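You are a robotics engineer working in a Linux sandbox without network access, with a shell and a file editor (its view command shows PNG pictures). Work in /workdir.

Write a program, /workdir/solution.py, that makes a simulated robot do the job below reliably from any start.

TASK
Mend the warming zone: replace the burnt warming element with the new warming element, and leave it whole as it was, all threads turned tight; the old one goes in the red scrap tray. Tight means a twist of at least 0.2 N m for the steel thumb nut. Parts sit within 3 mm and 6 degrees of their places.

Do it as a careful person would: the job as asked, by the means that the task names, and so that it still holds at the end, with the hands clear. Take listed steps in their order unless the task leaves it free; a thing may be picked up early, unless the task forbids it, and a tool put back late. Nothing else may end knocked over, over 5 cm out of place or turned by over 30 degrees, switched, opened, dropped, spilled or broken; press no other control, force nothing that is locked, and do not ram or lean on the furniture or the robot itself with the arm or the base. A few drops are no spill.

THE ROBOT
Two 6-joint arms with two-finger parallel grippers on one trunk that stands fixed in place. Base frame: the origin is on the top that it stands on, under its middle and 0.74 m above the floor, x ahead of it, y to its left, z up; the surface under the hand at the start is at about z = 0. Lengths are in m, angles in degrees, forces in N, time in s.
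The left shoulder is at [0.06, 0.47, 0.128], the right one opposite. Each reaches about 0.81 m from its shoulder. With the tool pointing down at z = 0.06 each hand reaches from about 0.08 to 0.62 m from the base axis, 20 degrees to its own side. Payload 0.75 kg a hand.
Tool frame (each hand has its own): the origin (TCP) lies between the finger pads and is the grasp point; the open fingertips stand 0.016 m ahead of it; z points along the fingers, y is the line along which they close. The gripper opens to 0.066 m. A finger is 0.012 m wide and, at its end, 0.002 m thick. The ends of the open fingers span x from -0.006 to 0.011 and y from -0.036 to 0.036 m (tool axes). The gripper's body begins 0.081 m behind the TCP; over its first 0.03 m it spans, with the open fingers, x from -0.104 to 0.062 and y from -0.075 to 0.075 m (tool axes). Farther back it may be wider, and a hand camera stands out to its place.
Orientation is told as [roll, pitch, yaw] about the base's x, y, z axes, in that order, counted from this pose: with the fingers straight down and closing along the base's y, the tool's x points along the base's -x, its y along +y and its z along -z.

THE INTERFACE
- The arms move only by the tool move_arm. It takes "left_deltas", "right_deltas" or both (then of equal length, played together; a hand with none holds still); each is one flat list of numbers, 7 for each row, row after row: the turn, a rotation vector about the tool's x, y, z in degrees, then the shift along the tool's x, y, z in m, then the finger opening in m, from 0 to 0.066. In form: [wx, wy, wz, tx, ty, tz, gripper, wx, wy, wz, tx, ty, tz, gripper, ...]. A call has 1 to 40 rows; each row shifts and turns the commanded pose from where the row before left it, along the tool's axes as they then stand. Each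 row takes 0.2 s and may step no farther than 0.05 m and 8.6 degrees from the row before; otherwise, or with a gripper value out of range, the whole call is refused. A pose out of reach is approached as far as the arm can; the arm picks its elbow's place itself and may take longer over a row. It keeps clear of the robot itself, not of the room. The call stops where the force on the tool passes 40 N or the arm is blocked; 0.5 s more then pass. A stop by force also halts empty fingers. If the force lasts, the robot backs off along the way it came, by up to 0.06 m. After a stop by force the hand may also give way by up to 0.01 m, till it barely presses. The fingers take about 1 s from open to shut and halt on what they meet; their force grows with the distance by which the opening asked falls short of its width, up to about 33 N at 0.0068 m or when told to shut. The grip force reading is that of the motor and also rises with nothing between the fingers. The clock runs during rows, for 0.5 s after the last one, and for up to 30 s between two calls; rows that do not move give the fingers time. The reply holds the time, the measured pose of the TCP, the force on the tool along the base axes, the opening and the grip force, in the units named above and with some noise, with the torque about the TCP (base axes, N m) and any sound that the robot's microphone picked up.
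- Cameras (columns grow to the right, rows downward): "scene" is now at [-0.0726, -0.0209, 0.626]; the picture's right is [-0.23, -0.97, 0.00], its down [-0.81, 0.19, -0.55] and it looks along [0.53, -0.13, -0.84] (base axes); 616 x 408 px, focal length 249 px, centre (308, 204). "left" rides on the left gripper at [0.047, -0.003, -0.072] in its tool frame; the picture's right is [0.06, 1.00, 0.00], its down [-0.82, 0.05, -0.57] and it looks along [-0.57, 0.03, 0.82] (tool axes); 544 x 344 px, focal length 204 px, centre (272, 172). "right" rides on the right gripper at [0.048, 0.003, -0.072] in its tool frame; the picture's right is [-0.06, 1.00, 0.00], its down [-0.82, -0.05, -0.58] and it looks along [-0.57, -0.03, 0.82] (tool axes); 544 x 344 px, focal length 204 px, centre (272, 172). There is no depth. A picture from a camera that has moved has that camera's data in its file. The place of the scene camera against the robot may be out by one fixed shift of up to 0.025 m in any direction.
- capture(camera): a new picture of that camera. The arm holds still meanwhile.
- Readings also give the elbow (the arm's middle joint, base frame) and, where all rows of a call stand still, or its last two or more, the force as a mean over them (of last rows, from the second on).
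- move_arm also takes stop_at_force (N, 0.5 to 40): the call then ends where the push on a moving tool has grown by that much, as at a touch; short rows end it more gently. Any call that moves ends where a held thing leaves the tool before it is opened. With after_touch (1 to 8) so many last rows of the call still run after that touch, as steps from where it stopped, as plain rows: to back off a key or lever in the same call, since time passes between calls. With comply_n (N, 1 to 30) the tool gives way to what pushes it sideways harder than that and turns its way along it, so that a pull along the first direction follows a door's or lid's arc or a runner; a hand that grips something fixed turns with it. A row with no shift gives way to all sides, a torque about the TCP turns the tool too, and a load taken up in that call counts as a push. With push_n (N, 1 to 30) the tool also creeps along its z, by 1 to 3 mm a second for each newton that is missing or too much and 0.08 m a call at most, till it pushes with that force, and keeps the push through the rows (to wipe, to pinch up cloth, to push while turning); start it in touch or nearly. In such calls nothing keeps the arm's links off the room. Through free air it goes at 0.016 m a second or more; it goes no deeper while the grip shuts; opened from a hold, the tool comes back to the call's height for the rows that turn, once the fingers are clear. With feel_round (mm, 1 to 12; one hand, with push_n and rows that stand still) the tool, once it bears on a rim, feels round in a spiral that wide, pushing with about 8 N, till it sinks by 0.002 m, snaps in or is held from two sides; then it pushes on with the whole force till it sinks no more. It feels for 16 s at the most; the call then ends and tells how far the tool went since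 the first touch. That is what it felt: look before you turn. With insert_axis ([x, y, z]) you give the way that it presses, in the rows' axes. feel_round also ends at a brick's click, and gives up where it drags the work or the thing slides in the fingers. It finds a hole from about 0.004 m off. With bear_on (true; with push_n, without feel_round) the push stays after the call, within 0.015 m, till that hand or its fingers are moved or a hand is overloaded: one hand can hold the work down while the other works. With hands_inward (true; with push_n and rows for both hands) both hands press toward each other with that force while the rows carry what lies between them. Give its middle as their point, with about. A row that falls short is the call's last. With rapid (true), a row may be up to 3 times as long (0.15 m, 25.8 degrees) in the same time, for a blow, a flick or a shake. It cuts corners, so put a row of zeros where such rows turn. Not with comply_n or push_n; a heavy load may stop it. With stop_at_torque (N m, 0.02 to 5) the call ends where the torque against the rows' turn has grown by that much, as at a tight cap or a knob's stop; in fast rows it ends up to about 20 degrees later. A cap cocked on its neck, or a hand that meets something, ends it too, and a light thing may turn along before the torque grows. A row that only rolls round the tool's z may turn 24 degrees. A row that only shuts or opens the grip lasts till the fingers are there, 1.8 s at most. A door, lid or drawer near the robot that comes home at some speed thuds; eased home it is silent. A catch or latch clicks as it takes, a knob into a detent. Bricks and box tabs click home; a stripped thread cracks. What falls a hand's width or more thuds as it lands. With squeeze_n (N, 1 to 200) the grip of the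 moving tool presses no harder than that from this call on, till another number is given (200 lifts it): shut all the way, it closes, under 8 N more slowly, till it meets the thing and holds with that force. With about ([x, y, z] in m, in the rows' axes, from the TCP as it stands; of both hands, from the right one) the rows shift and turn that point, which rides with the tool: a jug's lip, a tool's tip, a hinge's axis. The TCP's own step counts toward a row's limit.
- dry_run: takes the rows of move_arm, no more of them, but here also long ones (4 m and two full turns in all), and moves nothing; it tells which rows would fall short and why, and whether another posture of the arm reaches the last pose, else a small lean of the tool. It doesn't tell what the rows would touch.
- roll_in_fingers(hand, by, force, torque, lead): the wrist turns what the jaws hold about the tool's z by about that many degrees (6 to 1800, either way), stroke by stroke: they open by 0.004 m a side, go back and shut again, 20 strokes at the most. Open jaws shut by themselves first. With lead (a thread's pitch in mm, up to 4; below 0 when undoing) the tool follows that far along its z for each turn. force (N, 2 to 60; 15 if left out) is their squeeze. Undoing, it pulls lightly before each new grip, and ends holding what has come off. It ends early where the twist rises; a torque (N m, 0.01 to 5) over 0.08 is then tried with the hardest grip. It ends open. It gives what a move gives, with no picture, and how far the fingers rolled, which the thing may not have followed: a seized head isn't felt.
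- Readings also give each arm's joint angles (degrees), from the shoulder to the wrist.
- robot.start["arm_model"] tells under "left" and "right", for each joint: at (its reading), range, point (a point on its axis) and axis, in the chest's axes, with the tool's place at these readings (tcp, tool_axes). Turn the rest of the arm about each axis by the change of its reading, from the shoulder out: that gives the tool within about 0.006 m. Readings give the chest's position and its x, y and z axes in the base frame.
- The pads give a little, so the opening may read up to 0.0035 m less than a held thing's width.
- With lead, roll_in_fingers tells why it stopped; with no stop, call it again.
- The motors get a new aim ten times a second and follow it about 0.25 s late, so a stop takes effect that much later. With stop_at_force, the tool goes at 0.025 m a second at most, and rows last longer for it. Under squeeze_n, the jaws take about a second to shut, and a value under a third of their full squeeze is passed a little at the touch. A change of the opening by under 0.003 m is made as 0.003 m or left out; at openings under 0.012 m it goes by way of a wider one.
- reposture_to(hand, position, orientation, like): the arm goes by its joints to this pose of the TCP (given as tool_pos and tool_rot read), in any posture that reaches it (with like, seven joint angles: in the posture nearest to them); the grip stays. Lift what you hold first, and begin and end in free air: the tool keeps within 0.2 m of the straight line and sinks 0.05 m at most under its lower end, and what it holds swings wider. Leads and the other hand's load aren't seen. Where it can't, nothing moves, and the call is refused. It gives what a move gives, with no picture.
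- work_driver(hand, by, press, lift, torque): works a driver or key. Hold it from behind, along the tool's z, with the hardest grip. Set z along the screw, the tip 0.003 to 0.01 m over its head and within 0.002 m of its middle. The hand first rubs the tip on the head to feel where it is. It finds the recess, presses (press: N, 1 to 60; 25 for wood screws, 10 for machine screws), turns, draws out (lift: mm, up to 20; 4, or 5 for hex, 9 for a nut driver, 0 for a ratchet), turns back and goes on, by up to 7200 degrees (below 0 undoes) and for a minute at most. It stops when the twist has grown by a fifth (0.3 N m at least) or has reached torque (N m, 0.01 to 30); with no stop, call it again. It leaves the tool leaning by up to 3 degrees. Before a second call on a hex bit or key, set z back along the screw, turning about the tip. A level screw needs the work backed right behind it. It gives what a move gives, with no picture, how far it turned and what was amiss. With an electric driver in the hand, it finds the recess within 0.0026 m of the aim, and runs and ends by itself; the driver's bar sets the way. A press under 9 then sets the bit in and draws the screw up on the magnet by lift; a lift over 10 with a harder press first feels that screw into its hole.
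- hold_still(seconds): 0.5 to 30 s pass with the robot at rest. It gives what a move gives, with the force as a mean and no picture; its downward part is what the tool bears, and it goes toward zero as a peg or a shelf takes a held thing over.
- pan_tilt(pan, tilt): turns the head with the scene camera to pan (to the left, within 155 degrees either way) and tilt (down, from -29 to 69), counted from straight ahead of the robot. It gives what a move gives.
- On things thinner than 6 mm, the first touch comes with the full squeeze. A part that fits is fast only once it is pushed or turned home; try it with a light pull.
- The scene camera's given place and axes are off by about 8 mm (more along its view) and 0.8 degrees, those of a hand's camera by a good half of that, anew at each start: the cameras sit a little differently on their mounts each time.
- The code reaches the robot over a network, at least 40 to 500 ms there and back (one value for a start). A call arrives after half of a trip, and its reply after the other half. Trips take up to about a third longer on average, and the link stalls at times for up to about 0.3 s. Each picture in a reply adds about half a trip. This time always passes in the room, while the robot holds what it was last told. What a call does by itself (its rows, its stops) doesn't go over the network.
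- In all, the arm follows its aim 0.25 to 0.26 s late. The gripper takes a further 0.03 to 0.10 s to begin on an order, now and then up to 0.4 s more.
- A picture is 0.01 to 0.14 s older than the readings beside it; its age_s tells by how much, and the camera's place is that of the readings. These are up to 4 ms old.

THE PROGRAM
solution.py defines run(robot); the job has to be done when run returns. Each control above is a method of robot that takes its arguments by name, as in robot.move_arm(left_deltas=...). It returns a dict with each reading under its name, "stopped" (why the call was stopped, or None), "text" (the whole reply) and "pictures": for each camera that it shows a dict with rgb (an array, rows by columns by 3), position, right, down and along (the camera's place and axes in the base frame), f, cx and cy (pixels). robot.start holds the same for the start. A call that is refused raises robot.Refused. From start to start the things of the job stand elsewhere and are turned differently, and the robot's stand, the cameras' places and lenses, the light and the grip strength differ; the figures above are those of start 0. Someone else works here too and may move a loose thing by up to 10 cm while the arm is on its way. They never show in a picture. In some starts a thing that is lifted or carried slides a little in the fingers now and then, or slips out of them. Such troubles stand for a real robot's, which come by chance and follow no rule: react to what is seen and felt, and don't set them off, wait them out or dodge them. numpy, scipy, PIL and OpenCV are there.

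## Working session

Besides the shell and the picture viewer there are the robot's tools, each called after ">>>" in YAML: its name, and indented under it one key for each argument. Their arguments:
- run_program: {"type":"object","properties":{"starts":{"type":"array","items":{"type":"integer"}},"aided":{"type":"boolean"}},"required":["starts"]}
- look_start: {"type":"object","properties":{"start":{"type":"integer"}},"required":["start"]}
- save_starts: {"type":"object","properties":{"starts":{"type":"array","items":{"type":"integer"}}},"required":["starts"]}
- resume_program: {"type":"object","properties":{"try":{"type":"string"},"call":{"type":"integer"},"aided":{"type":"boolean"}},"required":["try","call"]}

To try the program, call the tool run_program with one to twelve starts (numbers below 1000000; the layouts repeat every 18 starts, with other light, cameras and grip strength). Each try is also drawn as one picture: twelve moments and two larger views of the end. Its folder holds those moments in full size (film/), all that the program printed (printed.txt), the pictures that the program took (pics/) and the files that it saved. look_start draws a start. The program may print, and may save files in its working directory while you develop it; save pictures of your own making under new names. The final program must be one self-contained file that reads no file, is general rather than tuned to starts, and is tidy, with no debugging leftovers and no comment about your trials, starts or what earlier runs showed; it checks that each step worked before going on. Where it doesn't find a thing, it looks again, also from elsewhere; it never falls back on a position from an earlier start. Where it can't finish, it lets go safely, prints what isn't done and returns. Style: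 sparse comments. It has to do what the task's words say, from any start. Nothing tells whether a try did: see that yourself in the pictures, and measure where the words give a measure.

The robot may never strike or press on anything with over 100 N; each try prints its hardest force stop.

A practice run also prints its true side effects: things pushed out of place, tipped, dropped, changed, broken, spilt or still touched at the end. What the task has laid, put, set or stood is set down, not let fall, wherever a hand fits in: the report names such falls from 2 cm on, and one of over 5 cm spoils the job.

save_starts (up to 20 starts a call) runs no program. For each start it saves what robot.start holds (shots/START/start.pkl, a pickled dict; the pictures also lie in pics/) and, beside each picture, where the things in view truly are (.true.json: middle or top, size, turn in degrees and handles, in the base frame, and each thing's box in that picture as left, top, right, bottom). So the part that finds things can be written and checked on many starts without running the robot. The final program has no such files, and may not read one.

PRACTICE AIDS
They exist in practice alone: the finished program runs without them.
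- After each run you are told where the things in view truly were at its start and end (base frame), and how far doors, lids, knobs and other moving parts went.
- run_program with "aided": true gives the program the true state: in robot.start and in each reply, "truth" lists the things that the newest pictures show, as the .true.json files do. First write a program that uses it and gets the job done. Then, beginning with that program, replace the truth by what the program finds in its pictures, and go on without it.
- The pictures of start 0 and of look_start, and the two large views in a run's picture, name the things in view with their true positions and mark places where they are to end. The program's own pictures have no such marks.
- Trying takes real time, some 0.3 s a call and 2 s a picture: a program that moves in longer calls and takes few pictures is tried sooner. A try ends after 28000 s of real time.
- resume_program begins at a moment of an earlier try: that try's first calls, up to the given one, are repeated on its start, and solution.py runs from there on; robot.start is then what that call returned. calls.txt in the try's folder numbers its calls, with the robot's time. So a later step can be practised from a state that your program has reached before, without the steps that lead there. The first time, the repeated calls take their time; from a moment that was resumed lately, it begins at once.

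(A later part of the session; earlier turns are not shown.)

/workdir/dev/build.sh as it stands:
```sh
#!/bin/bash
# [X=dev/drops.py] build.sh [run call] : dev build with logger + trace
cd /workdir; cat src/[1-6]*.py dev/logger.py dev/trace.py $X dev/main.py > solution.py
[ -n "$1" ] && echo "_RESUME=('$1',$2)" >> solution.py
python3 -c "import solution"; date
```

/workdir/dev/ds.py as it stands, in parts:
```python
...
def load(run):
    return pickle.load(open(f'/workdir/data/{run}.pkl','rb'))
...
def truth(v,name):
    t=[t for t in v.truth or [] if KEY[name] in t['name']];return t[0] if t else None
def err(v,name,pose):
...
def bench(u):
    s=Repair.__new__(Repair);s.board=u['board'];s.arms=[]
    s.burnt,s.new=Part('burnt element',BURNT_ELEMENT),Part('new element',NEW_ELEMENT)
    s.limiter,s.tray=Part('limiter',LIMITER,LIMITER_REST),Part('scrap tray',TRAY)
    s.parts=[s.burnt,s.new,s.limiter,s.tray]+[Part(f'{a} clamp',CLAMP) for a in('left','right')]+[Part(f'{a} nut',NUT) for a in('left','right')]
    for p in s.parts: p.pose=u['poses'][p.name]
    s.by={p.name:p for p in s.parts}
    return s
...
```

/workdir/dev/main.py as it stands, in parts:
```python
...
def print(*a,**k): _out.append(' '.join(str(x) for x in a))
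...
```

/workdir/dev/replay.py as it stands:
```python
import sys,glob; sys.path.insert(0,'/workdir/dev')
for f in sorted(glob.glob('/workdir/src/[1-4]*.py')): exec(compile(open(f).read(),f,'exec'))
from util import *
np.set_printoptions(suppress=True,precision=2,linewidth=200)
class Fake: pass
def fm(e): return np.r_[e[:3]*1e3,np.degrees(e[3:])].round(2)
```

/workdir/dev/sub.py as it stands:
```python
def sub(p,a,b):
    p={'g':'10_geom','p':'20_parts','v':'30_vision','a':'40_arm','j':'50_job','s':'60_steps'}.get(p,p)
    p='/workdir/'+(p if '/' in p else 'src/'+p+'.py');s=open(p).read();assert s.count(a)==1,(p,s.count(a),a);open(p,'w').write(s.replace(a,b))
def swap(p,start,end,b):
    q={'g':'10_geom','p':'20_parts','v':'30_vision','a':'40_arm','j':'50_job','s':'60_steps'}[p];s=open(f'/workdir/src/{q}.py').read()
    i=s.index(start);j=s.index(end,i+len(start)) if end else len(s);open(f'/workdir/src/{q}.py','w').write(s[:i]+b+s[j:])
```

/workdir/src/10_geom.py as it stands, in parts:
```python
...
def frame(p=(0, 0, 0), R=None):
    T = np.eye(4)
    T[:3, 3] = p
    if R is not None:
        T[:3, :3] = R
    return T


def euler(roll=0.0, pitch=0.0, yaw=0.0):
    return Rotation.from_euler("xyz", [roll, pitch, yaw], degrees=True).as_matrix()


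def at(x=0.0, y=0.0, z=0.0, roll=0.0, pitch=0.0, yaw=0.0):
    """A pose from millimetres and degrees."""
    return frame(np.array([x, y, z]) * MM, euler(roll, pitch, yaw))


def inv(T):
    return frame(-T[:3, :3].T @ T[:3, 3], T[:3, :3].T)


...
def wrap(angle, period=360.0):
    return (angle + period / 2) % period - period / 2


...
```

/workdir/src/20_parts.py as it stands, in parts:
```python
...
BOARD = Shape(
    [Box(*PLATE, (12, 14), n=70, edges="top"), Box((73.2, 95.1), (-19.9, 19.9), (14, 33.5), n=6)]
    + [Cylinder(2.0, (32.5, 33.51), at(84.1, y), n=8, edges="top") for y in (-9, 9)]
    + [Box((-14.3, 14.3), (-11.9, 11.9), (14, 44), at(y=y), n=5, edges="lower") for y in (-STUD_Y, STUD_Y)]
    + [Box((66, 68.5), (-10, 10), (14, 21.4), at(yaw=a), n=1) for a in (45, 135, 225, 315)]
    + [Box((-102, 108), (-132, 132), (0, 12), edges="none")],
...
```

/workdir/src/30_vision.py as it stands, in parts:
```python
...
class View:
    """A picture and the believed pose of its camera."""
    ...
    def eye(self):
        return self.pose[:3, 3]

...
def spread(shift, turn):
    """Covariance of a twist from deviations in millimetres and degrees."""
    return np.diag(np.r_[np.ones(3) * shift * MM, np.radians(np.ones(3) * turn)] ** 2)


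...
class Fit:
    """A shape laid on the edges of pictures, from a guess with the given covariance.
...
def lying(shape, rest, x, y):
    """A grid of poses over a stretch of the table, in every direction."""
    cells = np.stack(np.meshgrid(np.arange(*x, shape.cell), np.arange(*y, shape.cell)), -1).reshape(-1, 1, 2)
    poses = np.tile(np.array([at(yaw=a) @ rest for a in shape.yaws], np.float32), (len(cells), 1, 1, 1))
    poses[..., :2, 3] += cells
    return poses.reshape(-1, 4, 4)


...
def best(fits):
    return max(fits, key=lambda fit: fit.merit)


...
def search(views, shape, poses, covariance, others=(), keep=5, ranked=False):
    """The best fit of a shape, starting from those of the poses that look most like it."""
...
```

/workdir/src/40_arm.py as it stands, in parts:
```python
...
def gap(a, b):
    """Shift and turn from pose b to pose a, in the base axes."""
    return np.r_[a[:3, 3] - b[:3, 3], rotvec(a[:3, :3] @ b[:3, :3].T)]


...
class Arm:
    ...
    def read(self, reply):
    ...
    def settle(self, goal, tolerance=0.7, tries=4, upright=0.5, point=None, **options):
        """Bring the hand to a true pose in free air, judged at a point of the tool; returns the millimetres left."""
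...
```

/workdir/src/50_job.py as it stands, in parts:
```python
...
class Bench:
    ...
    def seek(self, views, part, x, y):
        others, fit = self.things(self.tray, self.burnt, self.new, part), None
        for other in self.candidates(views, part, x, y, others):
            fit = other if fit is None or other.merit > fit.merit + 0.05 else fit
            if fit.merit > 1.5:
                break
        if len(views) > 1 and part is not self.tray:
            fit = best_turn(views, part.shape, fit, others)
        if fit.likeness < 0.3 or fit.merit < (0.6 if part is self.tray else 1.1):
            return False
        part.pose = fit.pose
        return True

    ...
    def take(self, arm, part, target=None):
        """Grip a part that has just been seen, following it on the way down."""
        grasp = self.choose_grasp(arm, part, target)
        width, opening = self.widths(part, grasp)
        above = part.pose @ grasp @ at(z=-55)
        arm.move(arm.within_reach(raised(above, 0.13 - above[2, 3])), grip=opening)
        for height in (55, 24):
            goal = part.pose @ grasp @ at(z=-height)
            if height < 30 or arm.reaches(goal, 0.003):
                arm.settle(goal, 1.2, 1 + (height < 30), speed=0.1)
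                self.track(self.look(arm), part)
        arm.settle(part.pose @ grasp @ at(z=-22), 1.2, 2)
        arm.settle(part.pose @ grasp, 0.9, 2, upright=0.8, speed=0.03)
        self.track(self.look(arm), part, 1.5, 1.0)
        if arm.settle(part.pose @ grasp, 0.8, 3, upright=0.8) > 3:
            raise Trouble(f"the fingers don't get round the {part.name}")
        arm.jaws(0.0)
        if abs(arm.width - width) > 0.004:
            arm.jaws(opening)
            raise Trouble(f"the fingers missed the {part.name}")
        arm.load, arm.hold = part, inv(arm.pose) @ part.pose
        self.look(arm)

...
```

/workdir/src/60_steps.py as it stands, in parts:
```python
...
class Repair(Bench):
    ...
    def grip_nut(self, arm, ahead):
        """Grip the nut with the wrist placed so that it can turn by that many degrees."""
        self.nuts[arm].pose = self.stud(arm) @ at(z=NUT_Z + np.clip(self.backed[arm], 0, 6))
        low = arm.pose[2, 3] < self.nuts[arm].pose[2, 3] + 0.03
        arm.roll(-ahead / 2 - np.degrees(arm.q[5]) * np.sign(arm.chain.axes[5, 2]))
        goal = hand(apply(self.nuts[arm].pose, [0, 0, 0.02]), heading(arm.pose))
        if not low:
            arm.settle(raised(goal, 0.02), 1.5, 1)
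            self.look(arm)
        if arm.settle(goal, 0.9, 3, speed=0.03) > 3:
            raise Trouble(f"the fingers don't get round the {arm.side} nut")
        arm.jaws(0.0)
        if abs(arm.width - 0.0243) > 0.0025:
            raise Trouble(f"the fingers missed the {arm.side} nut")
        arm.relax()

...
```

```bash
cd /workdir; export OMP_NUM_THREADS=1 OPENBLAS_NUM_THREADS=1; for n in new tray limiter; do echo $n; python3 dev/tseek.py $n 1 scene | cut -c1-125; done
```

```text
new
7 [164] T0 | 1.58(0.81+0.75 w0.75)    1mm y  -0 t  1 [0.  0.9]
8 [164] T0 | 1.50(0.80+0.63 w0.65)    2mm y  -9 t  0 [0.  0.9]
8 [209] T0 | 1.47(0.78+0.62 w0.45)    2mm y   8 t  0 | 1.49(0.80+0.63 w0.64)    2mm y  -9 t  0 [0.1 0.8]
8 [248] T0 | 1.48(0.78+0.63 w0.43)    2mm y   9 t  0 | 1.50(0.80+0.63 w0.64)    2mm y  -9 t  0 [0.1 0.9]
12 [225] T0 | 1.67(0.83+0.84 w0.82)    1mm y   0 t  0 [0.  0.9]
12 [302] T0 | 1.67(0.83+0.84 w0.82)    1mm y   0 t  0 | 1.67(0.83+0.84 w0.82)    1mm y   0 t  0 [0.1 0.8]
12 [335] T0 | 1.67(0.83+0.84 w0.82)    1mm y   0 t  0 | 1.67(0.83+0.84 w0.82)    1mm y   0 t  0 [0.1 0.8]
12 [376] T0 | 1.65(0.82+0.84 w0.81)    1mm y   0 t  0 | 1.65(0.82+0.84 w0.81)    1mm y   0 t  0 [0.1 0.8]
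13 [176] T0 | 1.61(0.84+0.73 w0.80)    3mm y  -1 t  0 [0.  0.8]
13 [259] T0 | 1.61(0.83+0.74 w0.76)    4mm y  -1 t  1 | 1.60(0.83+0.74 w0.75)    3mm y  -1 t  0 [0.1 0.8]
13 [294] T0 | 1.64(0.86+0.73 w0.85)    4mm y  -1 t  1 | 1.63(0.85+0.73 w0.85)    3mm y  -1 t  0 [0.1 0.8]
13 [342] T0 | 1.61(0.83+0.74 w0.77)    4mm y  -0 t  1 | 1.60(0.83+0.73 w0.76)    3mm y  -1 t  0 [0.1 0.8]
14 [177] T0 | 1.74(0.88+0.83 w0.87)    2mm y   0 t  1 [0.  0.8]
14 [244] T0 | 0.00(0.00+0.00 w1.00)    2mm y   0 t  1 | 0.44(0.25+0.14 w0.16) *136mm y  22 t  1 [0.  0.3]
14 [262] T0 | 1.73(0.88+0.83 w0.87)    2mm y   0 t  1 | 1.73(0.88+0.83 w0.87)    2mm y   0 t  1 [0.1 0.8]
14 [295] T0 | 1.72(0.87+0.83 w0.85)    2mm y   0 t  1 | 1.71(0.87+0.83 w0.85)    2mm y   0 t  1 [0.1 0.7]
14 [344] T0 | 1.72(0.87+0.83 w0.86)    2mm y   0 t  1 | 1.72(0.87+0.83 w0.86)    2mm y   0 t  1 [0.1 0.8]
14 [514] T0 | 0.18(0.14+-0.03 w0.36)    1mm y  -0 t  0 | 0.78(0.44+0.27 w0.36) * 75mm y 140 t  0 [0.  0.3]
15 [164] T0 | 1.60(0.82+0.76 w0.74)    2mm y   0 t  1 [0.  0.8]
15 [227] T0 | 0.58(0.40+0.04 w1.00)    2mm y   0 t  1 | 1.28(0.88+0.07 w0.91)   12mm y-153 t  0 [0.  0.3]
15 [230] T0 | 0.00(0.00+0.00 w0.30)    2mm y   0 t  1 | 0.87(0.64+-0.04 w0.67) * 81mm y  70 t  0 [0.  0.3]
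15 [250] T0 | 1.59(0.81+0.76 w0.75)    2mm y   0 t  1 | 1.59(0.81+0.76 w0.75)    2mm y   0 t  1 [0.  0.7]
15 [280] T0 | 1.59(0.81+0.76 w0.74)    2mm y   0 t  1 | 1.59(0.81+0.76 w0.74)    2mm y   0 t  1 [0.1 0.8]
15 [323] T0 | 1.59(0.81+0.76 w0.73)    2mm y   0 t  1 | 1.59(0.81+0.76 w0.73)    2mm y   0 t  1 [0.1 0.8]
16 [167] T0 | 1.47(0.75+0.71 w0.61)    2mm y  -0 t  0 [0.  0.8]
16 [251] T0 | 1.48(0.75+0.71 w0.63)    3mm y  -0 t  1 | 1.47(0.75+0.71 w0.63)    3mm y  -0 t  0 [0.1 0.8]
16 [283] T0 | 1.45(0.74+0.69 w0.62)    4mm y  -0 t  0 | 1.44(0.73+0.69 w0.60)    3mm y  -0 t  0 [0.1 0.8]
16 [332] T0 | 1.47(0.74+0.71 w0.60)    4mm y  -0 t  0 | 1.47(0.74+0.71 w0.60)    2mm y  -0 t  0 [0.1 0.8]
17 [182] T0 | 1.68(0.88+0.75 w0.85)    1mm y  -0 t  0 [0.  0.8]
17 [226] T0 | 1.67(0.87+0.75 w0.85)    2mm y  -0 t  0 | 1.67(0.87+0.75 w0.85)    1mm y  -0 t  0 [0.1 0.8]
17 [256] T0 | 1.68(0.88+0.75 w0.83)    2mm y  -0 t  0 | 1.68(0.88+0.75 w0.83)    1mm y  -0 t  0 [0.1 0.8]
tray
limiter




14 [400] T8 | 1.90(0.95+0.95 w0.94)   10mm y  -1 t 11 | 1.88(0.94+0.94 w0.93)    4mm y  -0 t  9 [0.  0.6] pins [0.81]
15 [381] T180 | 0.97(0.65+0.10 w0.94)   13mm y   0 t  3 | 0.99(0.62+0.21 w0.59) *160mm y  24 t  8 [0.  0.5] pins [0.]
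15 [493] T90 | 0.72(0.64+-0.28 w0.64) * 45mm y -90 t 10 | 1.19(0.68+0.41 w0.65) * 36mm y  86 t  8 [0.  2.6] pins [0.72]
16 [409] T8 | 0.00(0.00+0.00 w1.00)    1mm y  -0 t  8 | 0.86(0.49+0.29 w0.45) * 79mm y   6 t  8 [0.  0.5] pins [0.44]
16 [412] T8 | 0.00(0.00+0.00 w1.00)    1mm y  -0 t  8 | 0.89(0.46+0.41 w0.48) *132mm y  54 t  8 [0.  0.5] pins [0.58]
16 [418] T8 | 0.00(0.00+0.00 w1.00) *144mm y  66 t  8 | 0.90(0.47+0.40 w0.50) *281mm y  20 t  8 [0.  0.5] pins [0.08]
17 [314] T180 | 0.34(0.27+-0.07 w0.22) * 33mm y  44 t  1 | 1.76(0.85+0.96 w0.78)   14mm y  -2 t  7 [0.  0.5] pins [-0.07]multiprocessing.pool.RemoteTraceback: 
"""
Traceback (most recent call last):
  File "/workdir/dev/tseek.py", line 31, in job
    out.append('%s %s T%s | '%(run[9:],u['calls'],t and t['tilt'])+' | '.join(show(v,part.name,f) for f in F)+' '+str(np.diff(T).round(1))+(' pins %s'%np.round([pins_agree(w,F[-1].pose) for w in views],2) if part is s.limiter else ''))
                                                        ~^^^^^^^^
KeyError: 'tilt'
"""

The above exception was the direct cause of the following exception:

Traceback (most recent call last):
  File "/workdir/dev/tseek.py", line 34, in <module>
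    for o in p.imap(job,RUNS): print('\n'.join(o),flush=True)
             ~~~~~~^^^^^^^^^^
KeyError: 'tilt'
```

```bash
cd /workdir; export OMP_NUM_THREADS=1 OPENBLAS_NUM_THREADS=1; sed -i "s/if KEY\[name\] in t\['name'\]\]/if KEY[name] in t['name'] and 'centre' in t]/" dev/ds.py
python3 - <<'E'
exec(open('/workdir/dev/sub.py').read())
sub('j','fit.likeness < 0.3 or','fit.likeness < 0.4 or')
E
python3 dev/tseek.py tray 1 scene | awk 'NR%3==0'; cat dev/tfind.py | head -30; ls shots/0 shots/0/pics
```

```text
17_8 [210]  0.85(0.38+0.53 w0.39)    3mm y  -0 t  0/0 0.4s
18_12 [226]  1.13(0.56+0.57 w0.57)    3mm y  -0 t  1/0 0.4s
18_12 [377]  1.12(0.59+0.49 w0.60)    3mm y  -0 t  1/0 0.4s
18_13 [295]  1.07(0.53+0.55 w0.54)    3mm y  -0 t  1/0 0.4s
18_14 [263]  1.15(0.58+0.57 w0.59)    3mm y   0 t  0/0 0.4s
18_14 [345]  1.02(0.53+0.46 w0.54)    3mm y   0 t  1/0 0.4s
18_15 [281]  1.26(0.65+0.59 w0.66)    3mm y  -0 t  1/0 0.4s
18_16 [252]  1.21(0.61+0.59 w0.62)    3mm y   0 t  0/0 0.4s
18_17 [183]  1.08(0.53+0.57 w0.54)    3mm y   0 t  0/0 0.4s
exec(open('/workdir/dev/replay.py').read())
import pickle,json,time
for i in range(18):
    s=pickle.load(open(f'/workdir/shots/{i}/start.pkl','rb'))
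    d=json.load(open(f'/workdir/shots/{i}/pics/000_scene.true.json'));d=d if isinstance(d,list) else d['things']
    def g(n,off):
        t=[t for t in d if n in t['name'] and 'centre' in t]
        return t and frame(t[0]['centre'],euler(yaw=t[0]['yaw']+90))@off
    B=g('burnt',at(8,0,-29));v=View(s['pictures']['scene']);t0=time.time()
    f=search(v,BOARD,lying(BOARD,np.eye(4),(.15,.55),(-.3,.3)),spread([10,10,15],[.8,.8,3]),keep=3)
    out=f'{i} B {f.share:.2f} {f.likeness:.2f} {fm(gap(f.pose,B))[[0,1,2,5]].round(0)}'
    v.pose=B@inv(f.pose)@v.pose
    for n,sh,off in (('new warm',NEW_ELEMENT,at(8,0,-15)),('tray',TRAY,at(z=-15))):
        f=search(v,sh,lying(sh,np.eye(4),(.05,.55),(-.55,.55)),spread([6,6,1.5],[.5,.5,6]));T=g(n,off)
        e=fm(gap(f.pose,T))[[0,1,2,5]] if len(T) else np.zeros(4)
        if n=='tray': e[3]=wrap(e[3],90)
        out+=f' | {n[:4]} {f.share:.2f} {f.likeness:.2f} {e.round(0)}'
    print(out,'%.1fs'%(time.time()-t0))
shots/0:
pics
start.pkl

shots/0/pics:
000_left.json
000_left.png
000_left.true.json
000_right.json
000_right.png
000_right.true.json
000_scene.json
000_scene.png
000_scene.true.json
```

```bash
cd /workdir; export OMP_NUM_THREADS=1 OPENBLAS_NUM_THREADS=1
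python3 - <<'E'
exec(open('/workdir/dev/sub.py').read())
sub('j','''        if fit.likeness < 0.4 or fit.merit < (0.6 if part is self.tray else 1.1):
''','''        least_likeness, least_merit = (0.3, 0.6) if part is self.tray else (0.4, 1.1)
        if fit.likeness < least_likeness or fit.merit < least_merit:
''')
E
cat > dev/tfind.py <<'E'
exec(open('/workdir/dev/ds.py').read())
import json
FITS=[];_i=Fit.__init__
def _n(s,*a,**k): _i(s,*a,**k);FITS.append(s)
Fit.__init__=_n
def fm(e): return np.r_[e[:3]*1e3,np.degrees(e[3:])]
def job(i):
    s=pickle.load(open(f'/workdir/shots/{i}/start.pkl','rb'))
    d=json.load(open(f'/workdir/shots/{i}/pics/000_scene.true.json'));d=d if isinstance(d,list) else d['things']
    def g(n,off):
        t=[t for t in d if n in t['name'] and 'centre' in t]
        return t and frame(t[0]['centre'],euler(yaw=t[0]['yaw']+90))@off
    B=g('burnt',at(8,0,-29));v=View(s['pictures']['scene']);t0=time.time()
    f=search([v],BOARD,lying(BOARD,np.eye(4),(.15,.55),(-.35,.35)),spread([10,10,15],[.8,.8,3]),keep=3)
    out=f'{i} B {f.share:.2f} {f.likeness:.2f} {fm(gap(f.pose,B))[[0,1,2,5]].round(0)}'
    v.pose=B@inv(f.pose)@v.pose
    from collections import defaultdict
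    b=bench(dict(board=B,poses=defaultdict(lambda:None)))
    for n,p,off in (('new warm',b.new,at(8,0,-15)),('tray',b.tray,at(z=-15))):
        FITS.clear();ok=b.seek([v],p,(0.04,0.56),(-.52,.52));f=[f for f in FITS if f.pose is p.pose][0] if ok else best(FITS);T=g(n,off)
        e=fm(gap(f.pose,T))[[0,1,2,5]] if len(T) else np.zeros(4)
        if n=='tray': e[3]=wrap(e[3],90)
        out+=f' | {n[:4]} {"" if ok else "NO"} {f.merit:.2f} {f.likeness:.2f} {e.round(0)}'
    return out
from multiprocessing import Pool
with Pool(2) as p: print('\n'.join(p.map(job,sys.argv[1:] or sorted(os.listdir('/workdir/shots'),key=int))))
E
python3 dev/tfind.py
```

```text
0 B 0.80 0.86 [-16.  -5. -16.  -0.] | new   1.71 0.83 [-1. -0.  3.  0.] | tray  1.10 0.54 [ 1.  1. -1. -0.]
1 B 0.79 0.85 [ 2. -4. -1.  0.] | new   1.58 0.67 [-1. -1.  2. -1.] | tray  1.29 0.60 [ 1.  1. -0.  0.]
2 B 0.79 0.80 [-12.  -1.  -2.   0.] | new   1.67 0.79 [-1. -0.  2. -0.] | tray  1.07 0.56 [ 2. -2. -2.  0.]
3 B 0.76 0.84 [-7. 21. -8. -0.] | new   1.57 0.72 [-1. -1.  3. -1.] | tray  1.02 0.59 [-3.  5. -0.  0.]
4 B 0.79 0.87 [ 7. -9. -1. -1.] | new   1.61 0.68 [-1. -1.  1. -0.] | tray  1.27 0.58 [ 3. -1.  0. -0.]
5 B 0.80 0.84 [-4. -5.  6.  0.] | new   1.62 0.75 [-2. -0. -1. -0.] | tray  0.94 0.55 [ 2. -2. -2.  1.]
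6 B 0.79 0.85 [6. 5. 6. 0.] | new   1.58 0.75 [-1. -0.  1.  0.] | tray  1.12 0.54 [ 2. -2. -1.  0.]
7 B 0.79 0.84 [-21. -24.  -3.  -0.] | new   1.61 0.79 [-0. -1. -1.  0.] | tray  1.34 0.63 [ 3. -0.  1. -1.]
8 B 0.81 0.87 [ -9. -13.  -2.   0.] | new   1.52 0.66 [ -1.  -0.   2. -10.] | tray  0.95 0.56 [ 2.  1. -1. -0.]
9 B 0.77 0.86 [ 0. -2. -8. -1.] | new   1.51 0.63 [-1. -0.  2. -8.] | tray  1.18 0.58 [ 2. -1. -2.  0.]
10 B 0.80 0.85 [  8.   0. -23.   0.] | new   1.66 0.82 [-0.  0.  2. -0.] | tray  1.13 0.55 [ 2. -3. -2. -0.]
11 B 0.78 0.86 [-25.   3.   4.  -1.] | new   1.68 0.76 [-0.  1.  2.  1.] | tray  1.08 0.58 [-7.  6.  1.  0.]
12 B 0.79 0.87 [-9. -5. -1. -0.] | new   1.67 0.80 [ 1. -0.  1.  0.] | tray  1.04 0.57 [ 1. -2. -1. -0.]
13 B 0.81 0.86 [-3. -3.  8. -0.] | new   1.63 0.76 [-1. -1.  1. -1.] | tray  1.15 0.57 [ 3. -3. -2. -0.]
14 B 0.75 0.86 [11. -9. -2. -0.] | new   1.67 0.74 [-0. -1.  1. -0.] | tray  1.09 0.56 [ 3. -0.  0.  0.]
15 B 0.80 0.85 [11. -9.  9.  0.] | new   1.62 0.75 [-0. -0.  0. -0.] | tray  1.26 0.58 [ 2. -1. -1. -0.]
16 B 0.75 0.84 [-17.  12.   4.   0.] | new   1.52 0.71 [-0. -1.  1. -1.] | tray  1.23 0.58 [ 3. -2. -2.  1.]
17 B 0.75 0.86 [ 6.  5. -6.  0.] | new   1.65 0.77 [-1. -1.  1. -0.] | tray  1.21 0.56 [ 5. -3. -2.  0.]
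```

```bash
cd /workdir; cat dev/state.py; grep -n -B12 -A6 "no room" runs/018_start13/trace.txt | cut -c1-150 | head -70; grep -n -B12 -A3 "get round" runs/018_start16/trace.txt | cut -c1-150
```

```text
# replay a run with the CURRENT src up to a method's first call; returns the job and namespace
import sys,pickle,io,contextlib,glob
class Halt(Exception): pass
def state(run,cls,method,skip=0,own=True):
    src=open(f'/workdir/runs/{run}/solution.py').read()
    log=[e for e in pickle.load(open(f'/workdir/runs/{run}/log.pkl','rb')) if e[0]!='note']
    G={'__name__':'x'};exec(src,G);G['_RESUME']=(run,len(log)-1);got=[]
    old=getattr(G[cls],method)
    def h(self,*a,**k):
        got.append((self,a,k))
        if len(got)>skip: raise Halt
        return old(self,*a,**k)
    setattr(G[cls],method,h)
    class F:
        start=None;Refused=KeyError
        def __getattr__(s,n):
            def g(**k): raise StopIteration
            return g
    try: G['main'](G['Logged'](F()))
    except Halt: pass
    setattr(G[cls],method,old)
    return G,got[-1]
144-Trouble: the limiter has left the fingers.
145-   497 seek 1 limiter 0.73+0.70 w0.68 err [ -4. -19. -56.] yaw -178 tilt 20/177
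146-   499 seek 2 limiter 0.77+0.68 w0.57 err [  1.5  -0.6 -11.8] yaw 180 tilt 5/177
147-   499 grasp left lean 0/5 0.0367 room 0.005
148-   503 track limiter 0.88+0.52 w0.72 err [  1.3  -0.4 -11. ] yaw 180 tilt 4/177
149-   507 track limiter 0.87+0.40 w0.79 err [  1.2  -0.5 -10.3] yaw 179 tilt 4/177
150-   512 track limiter 0.84+0.30 w0.78 err [  1.3   0.5 -11.1] yaw 179 tilt 4/177
151-   517 hold [-0.  0. -0.  0.  0.  0.] err [ 17.4  -2.3 -38.7] yaw 179 tilt 28/177
152-   517 route n 10 z 0.118 to [0.33 0.2  0.01] -60
153-   517 route n 10 z 0.118 to [0.33 0.2  0.01] -60
154-   519 hold [ 0.5 -0.1 -0.9 -0.1 -0.1 -0.1] err [ 16.3  -2.1 -38.2] yaw -180 tilt 28/177
155-   522 hold [ 14.7   0.    8.3  -0.3 -44.7  -0.5] err [ 15.4 -22.1 -84.2] yaw 179 tilt 53/163
156:Trouble: there is no room to put the limiter down.
157:Trouble: there is no room to put the limiter down.
158-   530 feel -51.1 -> -25.4 [ 1.7 -1.4  9.7]
159-   536 seek 1 limiter 0.85+0.87 w0.62 err [ -0.3  -8.3 -34.3] yaw -179 tilt 14/180
160-   538 seek 2 limiter 0.77+0.81 w0.67 err [ 1.   0.1 -4.4] yaw 180 tilt 179/180
161-   538 grasp left lean 180/1 0.0207 room 0.002
162-   542 track limiter 0.87+0.90 w0.74 err [ 0.9  0.5 -3.5] yaw 179 tilt 179/180
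163-   546 track limiter 0.88+0.67 w0.77 err [ 0.9  0.4 -2.4] yaw 179 tilt 179/180
94-   355 hold [ 0.  0. -0.  0.  0.  0.] err [0.3 1.4 1.5] yaw 0 tilt 1/0
95-   355 route n 23 z 0.042 to [0.33 0.06 0.01] 0
96-   357 hold [-0.1 -0.   0.3 -0.1  0.3 -0. ] err [0.7 1.3 1.7] yaw 0 tilt 1/1
97-   357 DROP new element 1 of 23 roll 0
98-Trouble: the new element has left the fingers.
99-   366 seek 1 new element 0.89+0.89 w0.72 err [0.3 0.2 0.3] yaw -1 tilt 0/0
100-   368 seek 2 new element 0.86+0.84 w0.72 err [ 0.2 -0.4  1.1] yaw -0 tilt 0/0
101-   368 offset new element [251.6 -12.9   0.2 159.3]
102-   368 grasp left lean 0/0 0.0086 room 0.017
103-   372 track new element 0.87+0.70 w0.69 err [0.9 0.3 1.1] yaw -0 tilt 0/0
104-   374 track new element 0.84+0.58 w0.70 err [0.9 0.5 1.4] yaw -0 tilt 0/0
105-   378 track new element 0.84+0.53 w0.79 err [0.6 0.4 1.6] yaw -0 tilt 1/0
106:Trouble: the fingers don't get round the new element.
107-   386 seek 1 new element 0.91+0.90 w0.81 err [0.5 0.3 0.5] yaw -1 tilt 0/0
108-   388 seek 2 new element 0.87+0.84 w0.77 err [ 0.2 -0.1  1.2] yaw -0 tilt 0/0
109-   388 offset new element [251.8 -12.8   0.2 159.3]
```

```bash
cd /workdir; cat dev/dump.py; python3 dev/dump.py 018_start16 372 384 q | cut -c1-220; python3 dev/dump.py 018_start12 362 373 | cut -c1-200
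```

```text
import pickle,sys,numpy as np
np.set_printoptions(suppress=True,precision=1,linewidth=200)
log=[e for e in pickle.load(open(f'/workdir/runs/{sys.argv[1]}/log.pkl','rb')) if e[0]!='note']
for e in log[int(sys.argv[2]):int(sys.argv[3])+1]:
    r=e[2]
    if e[0] in('move_arm','start'):
        for s in ['left','right']:
          if s+'_deltas' in e[1] or e[0]=='start':
            print(r.get('call'),s[0],len(e[1].get(s+'_deltas',[]))//7,np.array(r[s+'_tool_pos'])*1e3,r[s+'_tool_rot'],'F',r[s+'_force'],'Mz',r[s+'_moment'][2],'w',r[s+'_gripper_width'],*(['q',r[s+'_joint angles'],r[s+'_elbow']] if len(sys.argv)>4 else []),(r['stopped'] or '')[:70],[l for l in r['text'].split('\n') if 'heard' in l] or '')
    else: print(r.get('call'),e[0],e[1])
372 capture {'camera': 'left'}
373 l 3 [249.5 257.9  56.4] [0.2, 0.0, -106.2] F [0.3, 0.5, 2.8] Mz 0.0 w 0.0259 q [48.3, -3.7, 0.0, 129.4, -0.2, 54.1, -57.8] [0.087, 0.4401, 0.4311]  
374 capture {'camera': 'left'}
375 l 2 [248.  258.4  55.4] [0.0, 0.1, -105.7] F [0.6, -0.7, 1.5] Mz 0.01 w 0.0259 q [48.5, -3.6, 0.0, 129.6, -0.2, 54.1, -57.2] [0.087, 0.4401, 0.4311]  
376 l 5 [250.5 259.6  33.8] [0.4, 0.2, -105.9] F [1.2, -0.8, 2.8] Mz 0.02 w 0.0259 q [48.1, -0.8, 0.0, 131.4, -0.5, 49.1, -57.5] [0.0971, 0.429, 0.4291]  
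377 l 2 [248.9 258.8  33. ] [0.0, -0.1, -105.9] F [0.0, 1.2, 1.7] Mz -0.02 w 0.0259 q [48.1, -0.7, 0.0, 131.5, 0.0, 49.2, -57.8] [0.0971, 0.4279, 0.429]  
378 capture {'camera': 'left'}
379 l 2 [248.3 258.6  32.8] [0.0, -0.3, -106.0] F [1.0, -0.9, 2.6] Mz 0.0 w 0.0259 q [48.1, -0.7, 0.0, 131.6, 0.3, 49.0, -58.1] [0.0971, 0.4279, 0.429]  
380 l 2 [249.1 259.5  32.5] [0.1, 0.0, -106.3] F [-0.2, -0.8, 2.1] Mz 0.04 w 0.0259 q [48.1, -0.7, 0.0, 131.6, -0.1, 49.0, -58.1] [0.0971, 0.4279, 0.429]  
381 l 2 [249.3 257.1  36.9] [1.1, -0.5, -105.7] F [3.0, -4.0, -0.6] Mz 0.02 w 0.0259 q [48.5, -1.6, 0.0, 131.7, -0.3, 48.8, -57.1] [0.094, 0.4321, 0.4299]  
382 l 2 [248.9 256.7  37.1] [1.1, -0.5, -105.7] F [-1.0, 0.8, 1.0] Mz 0.02 w 0.0259 q [48.6, -1.6, 0.0, 131.7, -0.3, 48.8, -56.9] [0.094, 0.4321, 0.4299]  
383 l 4 [249.7 256.7  61.6] [1.2, -0.5, -105.7] F [0.5, 0.8, -4.5] Mz 0.02 w 0.0259 q [48.5, -4.8, 0.0, 129.4, -0.3, 54.2, -57.0] [0.0831, 0.444, 0.432]  
384 l 5 [249.7 256.7 126.8] [1.6, -0.8, -105.7] F [0.4, -0.1, -3.5] Mz 0.01 w 0.0259 q [48.5, -11.4, 0.0, 122.4, -0.3, 67.2, -57.2] [0.059, 0.471, 0.4339]  
362 capture {'camera': 'right'}
363 capture {'camera': 'scene'}
364 r 6 [ 222.2 -292.3   46.8] [1.6, 0.6, 31.1] F [-0.2, 0.0, 0.4] Mz -0.03 w 0.0072  
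365 capture {'camera': 'right'}
366 r 2 [ 221.3 -291.9   43.7] [1.9, 0.6, 30.8] F [0.2, 1.2, 0.3] Mz 0.01 w 0.0072  
367 r 2 [ 221.9 -292.2   41.3] [1.9, 0.6, 30.6] F [-0.4, 1.0, 0.3] Mz 0.04 w 0.0072  
368 r 2 [ 221.6 -292.9   38.1] [1.8, 0.7, 30.6] F [1.1, 0.2, 1.9] Mz 0.0 w 0.0072  
369 r 2 [ 221.6 -292.6   37.5] [1.8, 0.7, 30.6] F [-1.2, -0.9, 4.9] Mz -0.02 w 0.0072  
370 r 2 [ 221.7 -292.5   37. ] [1.9, 0.5, 30.6] F [-3.1, -2.2, 22.8] Mz 0.05 w 0.0072  
371 r 2 [ 221.2 -292.2   37.1] [1.9, 0.4, 30.6] F [2.5, 1.7, -3.0] Mz -0.01 w 0.0072  
372 r 2 [ 220.9 -292.2   37.7] [2.2, 0.2, 30.7] F [3.2, 3.5, -0.4] Mz -0.02 w 0.0192  
373 r 4 [ 220.5 -292.1   66. ] [2.5, -0.9, 30.6] F [1.2, -0.6, -4.5] Mz -0.05 w 0.0192  
```

```bash
cd /workdir; python3 - <<'E'
exec(open('/workdir/dev/sub.py').read())
sub('j','arm.settle(part.pose @ grasp, 0.8, 3, upright=0.8) > 3','arm.settle(part.pose @ grasp, 0.8, 5, upright=0.8) > 3')
sub('s','arm.settle(goal, 0.9, 3, speed=0.03) > 3','arm.settle(goal, 0.9, 5, speed=0.03) > 3')
E
cat dev/main.py
X=dev/drops.py dev/build.sh
```

```text
_att=Repair.attempt
def _attempt(s,step):
    f=getattr(step,'func',step);print(s.robot.n,'STEP',f.__name__,[a.side for a in getattr(step,'args',[])],'t',s.robot.log[-1][2].get('t') if s.robot.log[-1][0]!='note' else '');return _att(s,step)
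Repair.attempt=_attempt
_wrap(Repair,'offset',lambda s,r,p,seat:_p(s,'offset',p.name,np.round(r,1)))
_wrap(Repair,'wind',lambda s,r,a:_p(s,'wind %.2f'%r))
_wrap(Arm,'press',lambda s,r,f:_p(s,'press',s.force,'z %.1f'%(s.pose[2,3]*1e3)))
_wrap(Arm,'feel',lambda s,r,d,**k:_p(s,'feel %.1f -> %.1f'%(d,r),s.force))
import builtins as _b
_out=[]
def print(*a,**k): _out.append(' '.join(str(x) for x in a))
_run=run
def run(robot):
    try: _run(robot)
    finally:
        open('trace.txt','w').write('\n'.join(_out)+'\n')
        _b.print('\n'.join([l[:110] for l in _out if not l.startswith(' ') and 'STEP' not in l][-7:]))
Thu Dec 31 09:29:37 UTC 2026
```

>>> run_program:
  starts: [13,15,17,18,19,20]
  aided: true

```text
start 13: the program ran to its end; ended at 1119 s after 855 calls; force stops 0; side effects: none; picture: runs/019_start13/film.png
truly, at the start (base frame, m): new warming element middle [0.15, 0.268, 0.015], turned 21.0 degrees; hold-down clamp middle [0.283, 0.096, 0.049], turned -90.0 degrees; hold-down clamp middle [0.283, -0.066, 0.049], turned 90.0 degrees; heat limiter middle [0.299, 0.015, 0.041], turned -90.0 degrees; steel thumb nut middle [0.283, 0.11, 0.062], turned -90.0 degrees; steel thumb nut middle [0.283, -0.08, 0.062], turned -90.0 degrees; burnt warming element middle [0.275, 0.015, 0.029], turned -90.0 degrees; red scrap tray top [0.353, -0.31, 0.004], turned -82.0 degrees; red scrap tray middle [0.353, -0.31, 0.015], turned -82.0 degrees; warming zone leaflet middle [0.595, 0.045, 0.133], turned -80.0 degrees
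truly, at the end (base frame, m): new warming element middle [0.275, 0.014, 0.029], turned -90.0 degrees; hold-down clamp middle [0.296, 0.11, 0.053], turned -2.0 degrees; hold-down clamp middle [0.297, -0.081, 0.053], turned 0.0 degrees; heat limiter middle [0.299, 0.015, 0.041], turned -90.0 degrees; steel thumb nut middle [0.283, 0.11, 0.067], turned 124.0 degrees; steel thumb nut middle [0.283, -0.08, 0.067], turned 123.0 degrees; burnt warming element middle [0.34, -0.301, 0.019], turned -125.0 degrees; red scrap tray top [0.353, -0.31, 0.004], turned -82.0 degrees; red scrap tray middle [0.353, -0.31, 0.015], turned -82.0 degrees; white burner switch middle [0.332, -0.56, 0.026], turned -84.0 degrees; white burner switch middle [0.237, -0.561, 0.026], turned -97.0 degrees; red pilot light middle [0.413, -0.613, 0.018], turned 90.0 degrees; lamp holder middle [0.413, -0.635, 0.01], turned -90.0 degrees; brown burner switch middle [0.332, -0.645, 0.026], turned -93.0 degrees; brown burner switch middle [0.237, -0.645, 0.026], turned -86.0 degrees; warming zone leaflet middle [0.595, 0.045, 0.133], turned -80.0 degrees
Trouble: the fingers don't get round the limiter.
Trouble: the burnt element has left the fingers.
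Trouble: the new element has left the fingers.
Trouble: the new element doesn't go into its seat.
Trouble: the limiter has left the fingers.
Trouble: the limiter has left the fingers.
The warming zone is mended.

start 15: the program ran to its end; ended at 1072 s after 649 calls; force stops 1, the hardest at 40 N; side effects: none; picture: runs/019_start15/film.png
truly, at the start (base frame, m): new warming element middle [0.353, 0.307, 0.015], turned -99.0 degrees; hold-down clamp middle [0.283, 0.096, 0.049], turned -90.0 degrees; hold-down clamp middle [0.283, -0.066, 0.049], turned 90.0 degrees; heat limiter middle [0.299, 0.015, 0.041], turned -90.0 degrees; steel thumb nut middle [0.283, 0.11, 0.062], turned -90.0 degrees; steel thumb nut middle [0.283, -0.08, 0.062], turned -90.0 degrees; burnt warming element middle [0.275, 0.015, 0.029], turned -90.0 degrees; red scrap tray top [0.219, -0.268, 0.004], turned -108.0 degrees; warming zone leaflet middle [0.532, -0.078, 0.133], turned -87.0 degrees; red scrap tray middle [0.219, -0.268, 0.015], turned -108.0 degrees
truly, at the end (base frame, m): new warming element middle [0.276, 0.015, 0.029], turned -89.0 degrees; hold-down clamp middle [0.296, 0.111, 0.053], turned -1.0 degrees; hold-down clamp middle [0.297, -0.079, 0.053], turned 1.0 degrees; heat limiter middle [0.299, 0.015, 0.041], turned -90.0 degrees; steel thumb nut middle [0.283, 0.11, 0.067], turned 146.0 degrees; steel thumb nut middle [0.283, -0.08, 0.067], turned 127.0 degrees; burnt warming element middle [0.223, -0.272, 0.019], turned -62.0 degrees; red scrap tray top [0.219, -0.268, 0.004], turned -108.0 degrees; red scrap tray middle [0.219, -0.268, 0.015], turned -108.0 degrees; white burner switch middle [0.332, -0.56, 0.026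], turned -84.0 degrees; white burner switch middle [0.237, -0.561, 0.026], turned -97.0 degrees; red pilot light middle [0.413, -0.613, 0.018], turned 90.0 degrees; warming zone leaflet middle [0.532, -0.078, 0.133], turned -87.0 degrees; brown burner switch middle [0.332, -0.645, 0.026], turned -93.0 degrees; lamp holder middle [0.413, -0.635, 0.01], turned -90.0 degrees; brown burner switch middle [0.237, -0.645, 0.026], turned -86.0 degrees
Trouble: the burnt element has left the fingers.
Trouble: the new element has left the fingers.
Trouble: the left hand was stopped: stopped in row 5 (left hand): the held thing left the tool; the commanded 
Trouble: the limiter has left the fingers.
Trouble: the left hand was stopped: stopped in row 26 (left hand): the force on the tool passed its limit at 4
Trouble: the limiter has left the fingers.
The warming zone is mended.

start 17: the program ran to its end; ended at 1538 s after 650 calls; force stops 0; side effects: none; picture: runs/019_start17/film.png
truly, at the start (base frame, m): new warming element middle [0.23, 0.306, 0.015], turned -171.0 degrees; hold-down clamp middle [0.333, 0.147, 0.049], turned -90.0 degrees; hold-down clamp middle [0.333, -0.016, 0.049], turned 90.0 degrees; heat limiter middle [0.349, 0.065, 0.041], turned -90.0 degrees; steel thumb nut middle [0.333, 0.16, 0.062], turned -90.0 degrees; steel thumb nut middle [0.333, -0.03, 0.062], turned -90.0 degrees; burnt warming element middle [0.325, 0.065, 0.029], turned -90.0 degrees; red scrap tray top [0.353, -0.267, 0.004], turned -88.0 degrees; red scrap tray middle [0.353, -0.267, 0.015], turned -88.0 degrees; warming zone leaflet middle [0.581, 0.101, 0.133], turned -92.0 degrees
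truly, at the end (base frame, m): new warming element middle [0.326, 0.065, 0.029], turned -90.0 degrees; hold-down clamp middle [0.346, 0.16, 0.053], turned -1.0 degrees; hold-down clamp middle [0.346, -0.031, 0.053], turned 1.0 degrees; heat limiter middle [0.461, 0.124, 0.079], turned -26.0 degrees; steel thumb nut middle [0.333, 0.16, 0.067], turned 121.0 degrees; steel thumb nut middle [0.333, -0.03, 0.067], turned 126.0 degrees; burnt warming element middle [0.35, -0.269, 0.019], turned -134.0 degrees; red scrap tray top [0.353, -0.267, 0.004], turned -88.0 degrees; red scrap tray middle [0.353, -0.267, 0.015], turned -88.0 degrees; white burner switch middle [0.288, -0.51, 0.026], turned -97.0 degrees; white burner switch middle [0.383, -0.509, 0.026], turned -84.0 degrees; red pilot light middle [0.463, -0.563, 0.018], turned 90.0 degrees; brown burner switch middle [0.288, -0.595, 0.026], turned -86.0 degrees; brown burner switch middle [0.383, -0.595, 0.026], turned -93.0 degrees; lamp holder middle [0.463, -0.585, 0.01], turned -90.0 degrees; warming zone leaflet middle [0.581, 0.101, 0.133], turned -92.0 degrees
Trouble: the limiter isn't where it was.
Trouble: the limiter isn't to be found.
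Trouble: the limiter isn't where it was.
Trouble: the limiter isn't to be found.
Trouble: the limiter isn't where it was.
Trouble: the limiter isn't to be found.
Not done: plugging in the limiter; putting back the left clamp; tightening the left nut; putting back the righ

start 18: the program ran to its end; ended at 2107 s after 694 calls; force stops 1, the hardest at 49 N; side effects: none; picture: runs/019_start18/film.png
truly, at the start (base frame, m): new warming element middle [0.197, 0.26, 0.015], turned -35.0 degrees; hold-down clamp middle [0.283, 0.097, 0.049], turned -90.0 degrees; hold-down clamp middle [0.283, -0.066, 0.049], turned 90.0 degrees; heat limiter middle [0.299, 0.015, 0.041], turned -90.0 degrees; steel thumb nut middle [0.283, 0.11, 0.062], turned -90.0 degrees; steel thumb nut middle [0.283, -0.08, 0.062], turned -90.0 degrees; burnt warming element middle [0.275, 0.015, 0.029], turned -90.0 degrees; red scrap tray top [0.304, -0.334, 0.004], turned -107.0 degrees; warming zone leaflet middle [0.524, 0.049, 0.133], turned -89.0 degrees; red scrap tray middle [0.304, -0.334, 0.015], turned -107.0 degrees
truly, at the end (base frame, m): new warming element middle [0.275, 0.014, 0.029], turned -90.0 degrees; hold-down clamp middle [0.297, 0.109, 0.053], turned 0.0 degrees; hold-down clamp middle [0.296, -0.08, 0.053], turned -1.0 degrees; heat limiter middle [0.354, 0.111, 0.093], turned -80.0 degrees; steel thumb nut middle [0.283, 0.11, 0.067], turned 128.0 degrees; steel thumb nut middle [0.283, -0.08, 0.067], turned 136.0 degrees; burnt warming element middle [0.304, -0.344, 0.019], turned -63.0 degrees; red scrap tray top [0.305, -0.334, 0.004], turned -108.0 degrees; red scrap tray middle [0.305, -0.334, 0.015], turned -108.0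 degrees; white burner switch middle [0.333, -0.559, 0.026], turned -84.0 degrees; white burner switch middle [0.238, -0.56, 0.026], turned -97.0 degrees; red pilot light middle [0.413, -0.613, 0.018], turned 90.0 degrees; warming zone leaflet middle [0.524, 0.049, 0.133], turned -89.0 degrees; brown burner switch middle [0.333, -0.645, 0.026], turned -93.0 degrees; lamp holder middle [0.413, -0.635, 0.01], turned -90.0 degrees; orange pilot light middle [0.413, -0.657, 0.018], turned 90.0 degrees
Trouble: the limiter isn't to be found.
Trouble: the limiter isn't to be found.
Trouble: the limiter isn't where it was.
Trouble: the left hand was stopped: stopped in row 3 (left hand): the force on the tool passed its limit at 49
Trouble: the limiter isn't where it was.
Trouble: the limiter isn't to be found.
Not done: plugging in the limiter; putting back the left clamp; tightening the left nut; putting back the righ

start 19: the program ran to its end; ended at 706 s after 384 calls; force stops 0; side effects: none; picture: runs/019_start19/film.png
truly, at the start (base frame, m): new warming element middle [0.2, 0.267, 0.015], turned 158.0 degrees; hold-down clamp middle [0.333, 0.147, 0.049], turned -90.0 degrees; hold-down clamp middle [0.333, -0.016, 0.049], turned 90.0 degrees; heat limiter middle [0.349, 0.065, 0.041], turned -90.0 degrees; steel thumb nut middle [0.333, 0.16, 0.062], turned -90.0 degrees; steel thumb nut middle [0.333, -0.03, 0.062], turned -90.0 degrees; burnt warming element middle [0.325, 0.065, 0.029], turned -90.0 degrees; red scrap tray top [0.313, -0.217, 0.004], turned -111.0 degrees; red scrap tray middle [0.313, -0.217, 0.015], turned -111.0 degrees; warming zone leaflet middle [0.659, 0.1, 0.133], turned -83.0 degrees
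truly, at the end (base frame, m): new warming element middle [0.2, 0.267, 0.015], turned 158.0 degrees; hold-down clamp middle [0.346, 0.159, 0.053], turned 0.0 degrees; hold-down clamp middle [0.347, -0.03, 0.053], turned 0.0 degrees; heat limiter middle [0.123, 0.162, 0.006], turned -150.0 degrees; steel thumb nut middle [0.333, 0.16, 0.067], turned 132.0 degrees; steel thumb nut middle [0.333, -0.03, 0.067], turned 124.0 degrees; burnt warming element middle [0.321, 0.062, 0.034], turned -93.0 degrees; red scrap tray top [0.313, -0.217, 0.004], turned -111.0 degrees; red scrap tray middle [0.313, -0.217, 0.015], turned -111.0 degrees; white burner switch middle [0.383, -0.509, 0.026], turned -84.0 degrees; white burner switch middle [0.288, -0.51, 0.026], turned -97.0 degrees; red pilot light middle [0.463, -0.563, 0.018], turned 90.0 degrees; brown burner switch middle [0.383, -0.595, 0.026], turned -93.0 degrees; brown burner switch middle [0.288, -0.595, 0.026], turned -86.0 degrees; lamp holder middle [0.463, -0.585, 0.01], turned -90.0 degrees; orange pilot light middle [0.463, -0.607, 0.018], turned 90.0 degrees
Trouble: the burnt element isn't where it was.
Trouble: the burnt element isn't where it was.
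Trouble: the burnt element isn't where it was.
Trouble: the burnt element isn't where it was.
Trouble: the burnt element isn't where it was.
Trouble: the burnt element isn't where it was.
Not done: scrapping the burnt element; fitting the new element; plugging in the limiter; putting back the left

start 20: the program ran to its end; ended at 759 s after 491 calls; force stops 0; side effects: none; picture: runs/019_start20/film.png
truly, at the start (base frame, m): new warming element middle [0.205, 0.259, 0.015], turned -3.0 degrees; hold-down clamp middle [0.333, 0.046, 0.049], turned -90.0 degrees; hold-down clamp middle [0.333, -0.116, 0.049], turned 90.0 degrees; heat limiter middle [0.349, -0.035, 0.041], turned -90.0 degrees; steel thumb nut middle [0.333, 0.06, 0.062], turned -90.0 degrees; steel thumb nut middle [0.333, -0.13, 0.062], turned -90.0 degrees; burnt warming element middle [0.325, -0.035, 0.029], turned -90.0 degrees; red scrap tray top [0.276, -0.308, 0.004], turned -105.0 degrees; warming zone leaflet middle [0.553, 0.062, 0.133], turned -91.0 degrees; red scrap tray middle [0.276, -0.308, 0.015], turned -105.0 degrees
truly, at the end (base frame, m): new warming element middle [0.325, -0.034, 0.029], turned -90.0 degrees; hold-down clamp middle [0.346, 0.06, 0.053], turned -1.0 degrees; hold-down clamp middle [0.346, -0.13, 0.053], turned 1.0 degrees; heat limiter middle [0.349, -0.036, 0.041], turned -89.0 degrees; steel thumb nut middle [0.333, 0.06, 0.067], turned 126.0 degrees; steel thumb nut middle [0.333, -0.13, 0.067], turned 133.0 degrees; burnt warming element middle [0.26, -0.277, 0.031], turned -66.0 degrees; red scrap tray top [0.275, -0.308, 0.004], turned -105.0 degrees; red scrap tray middle [0.275, -0.308, 0.015], turned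 -105.0 degrees; white burner switch middle [0.382, -0.61, 0.026], turned -84.0 degrees; white burner switch middle [0.287, -0.611, 0.026], turned -97.0 degrees; warming zone leaflet middle [0.553, 0.062, 0.133], turned -91.0 degrees; brown burner switch middle [0.382, -0.695, 0.026], turned -93.0 degrees; brown burner switch middle [0.287, -0.695, 0.026], turned -86.0 degrees; lamp holder middle [0.463, -0.685, 0.01], turned -90.0 degrees; orange pilot light middle [0.463, -0.707, 0.018], turned 90.0 degrees
Trouble: the limiter has left the fingers.
Trouble: the burnt element has left the fingers.
Trouble: the new element has left the fingers.
Trouble: the limiter has left the fingers.
Trouble: the limiter has left the fingers.
The warming zone is mended.
```

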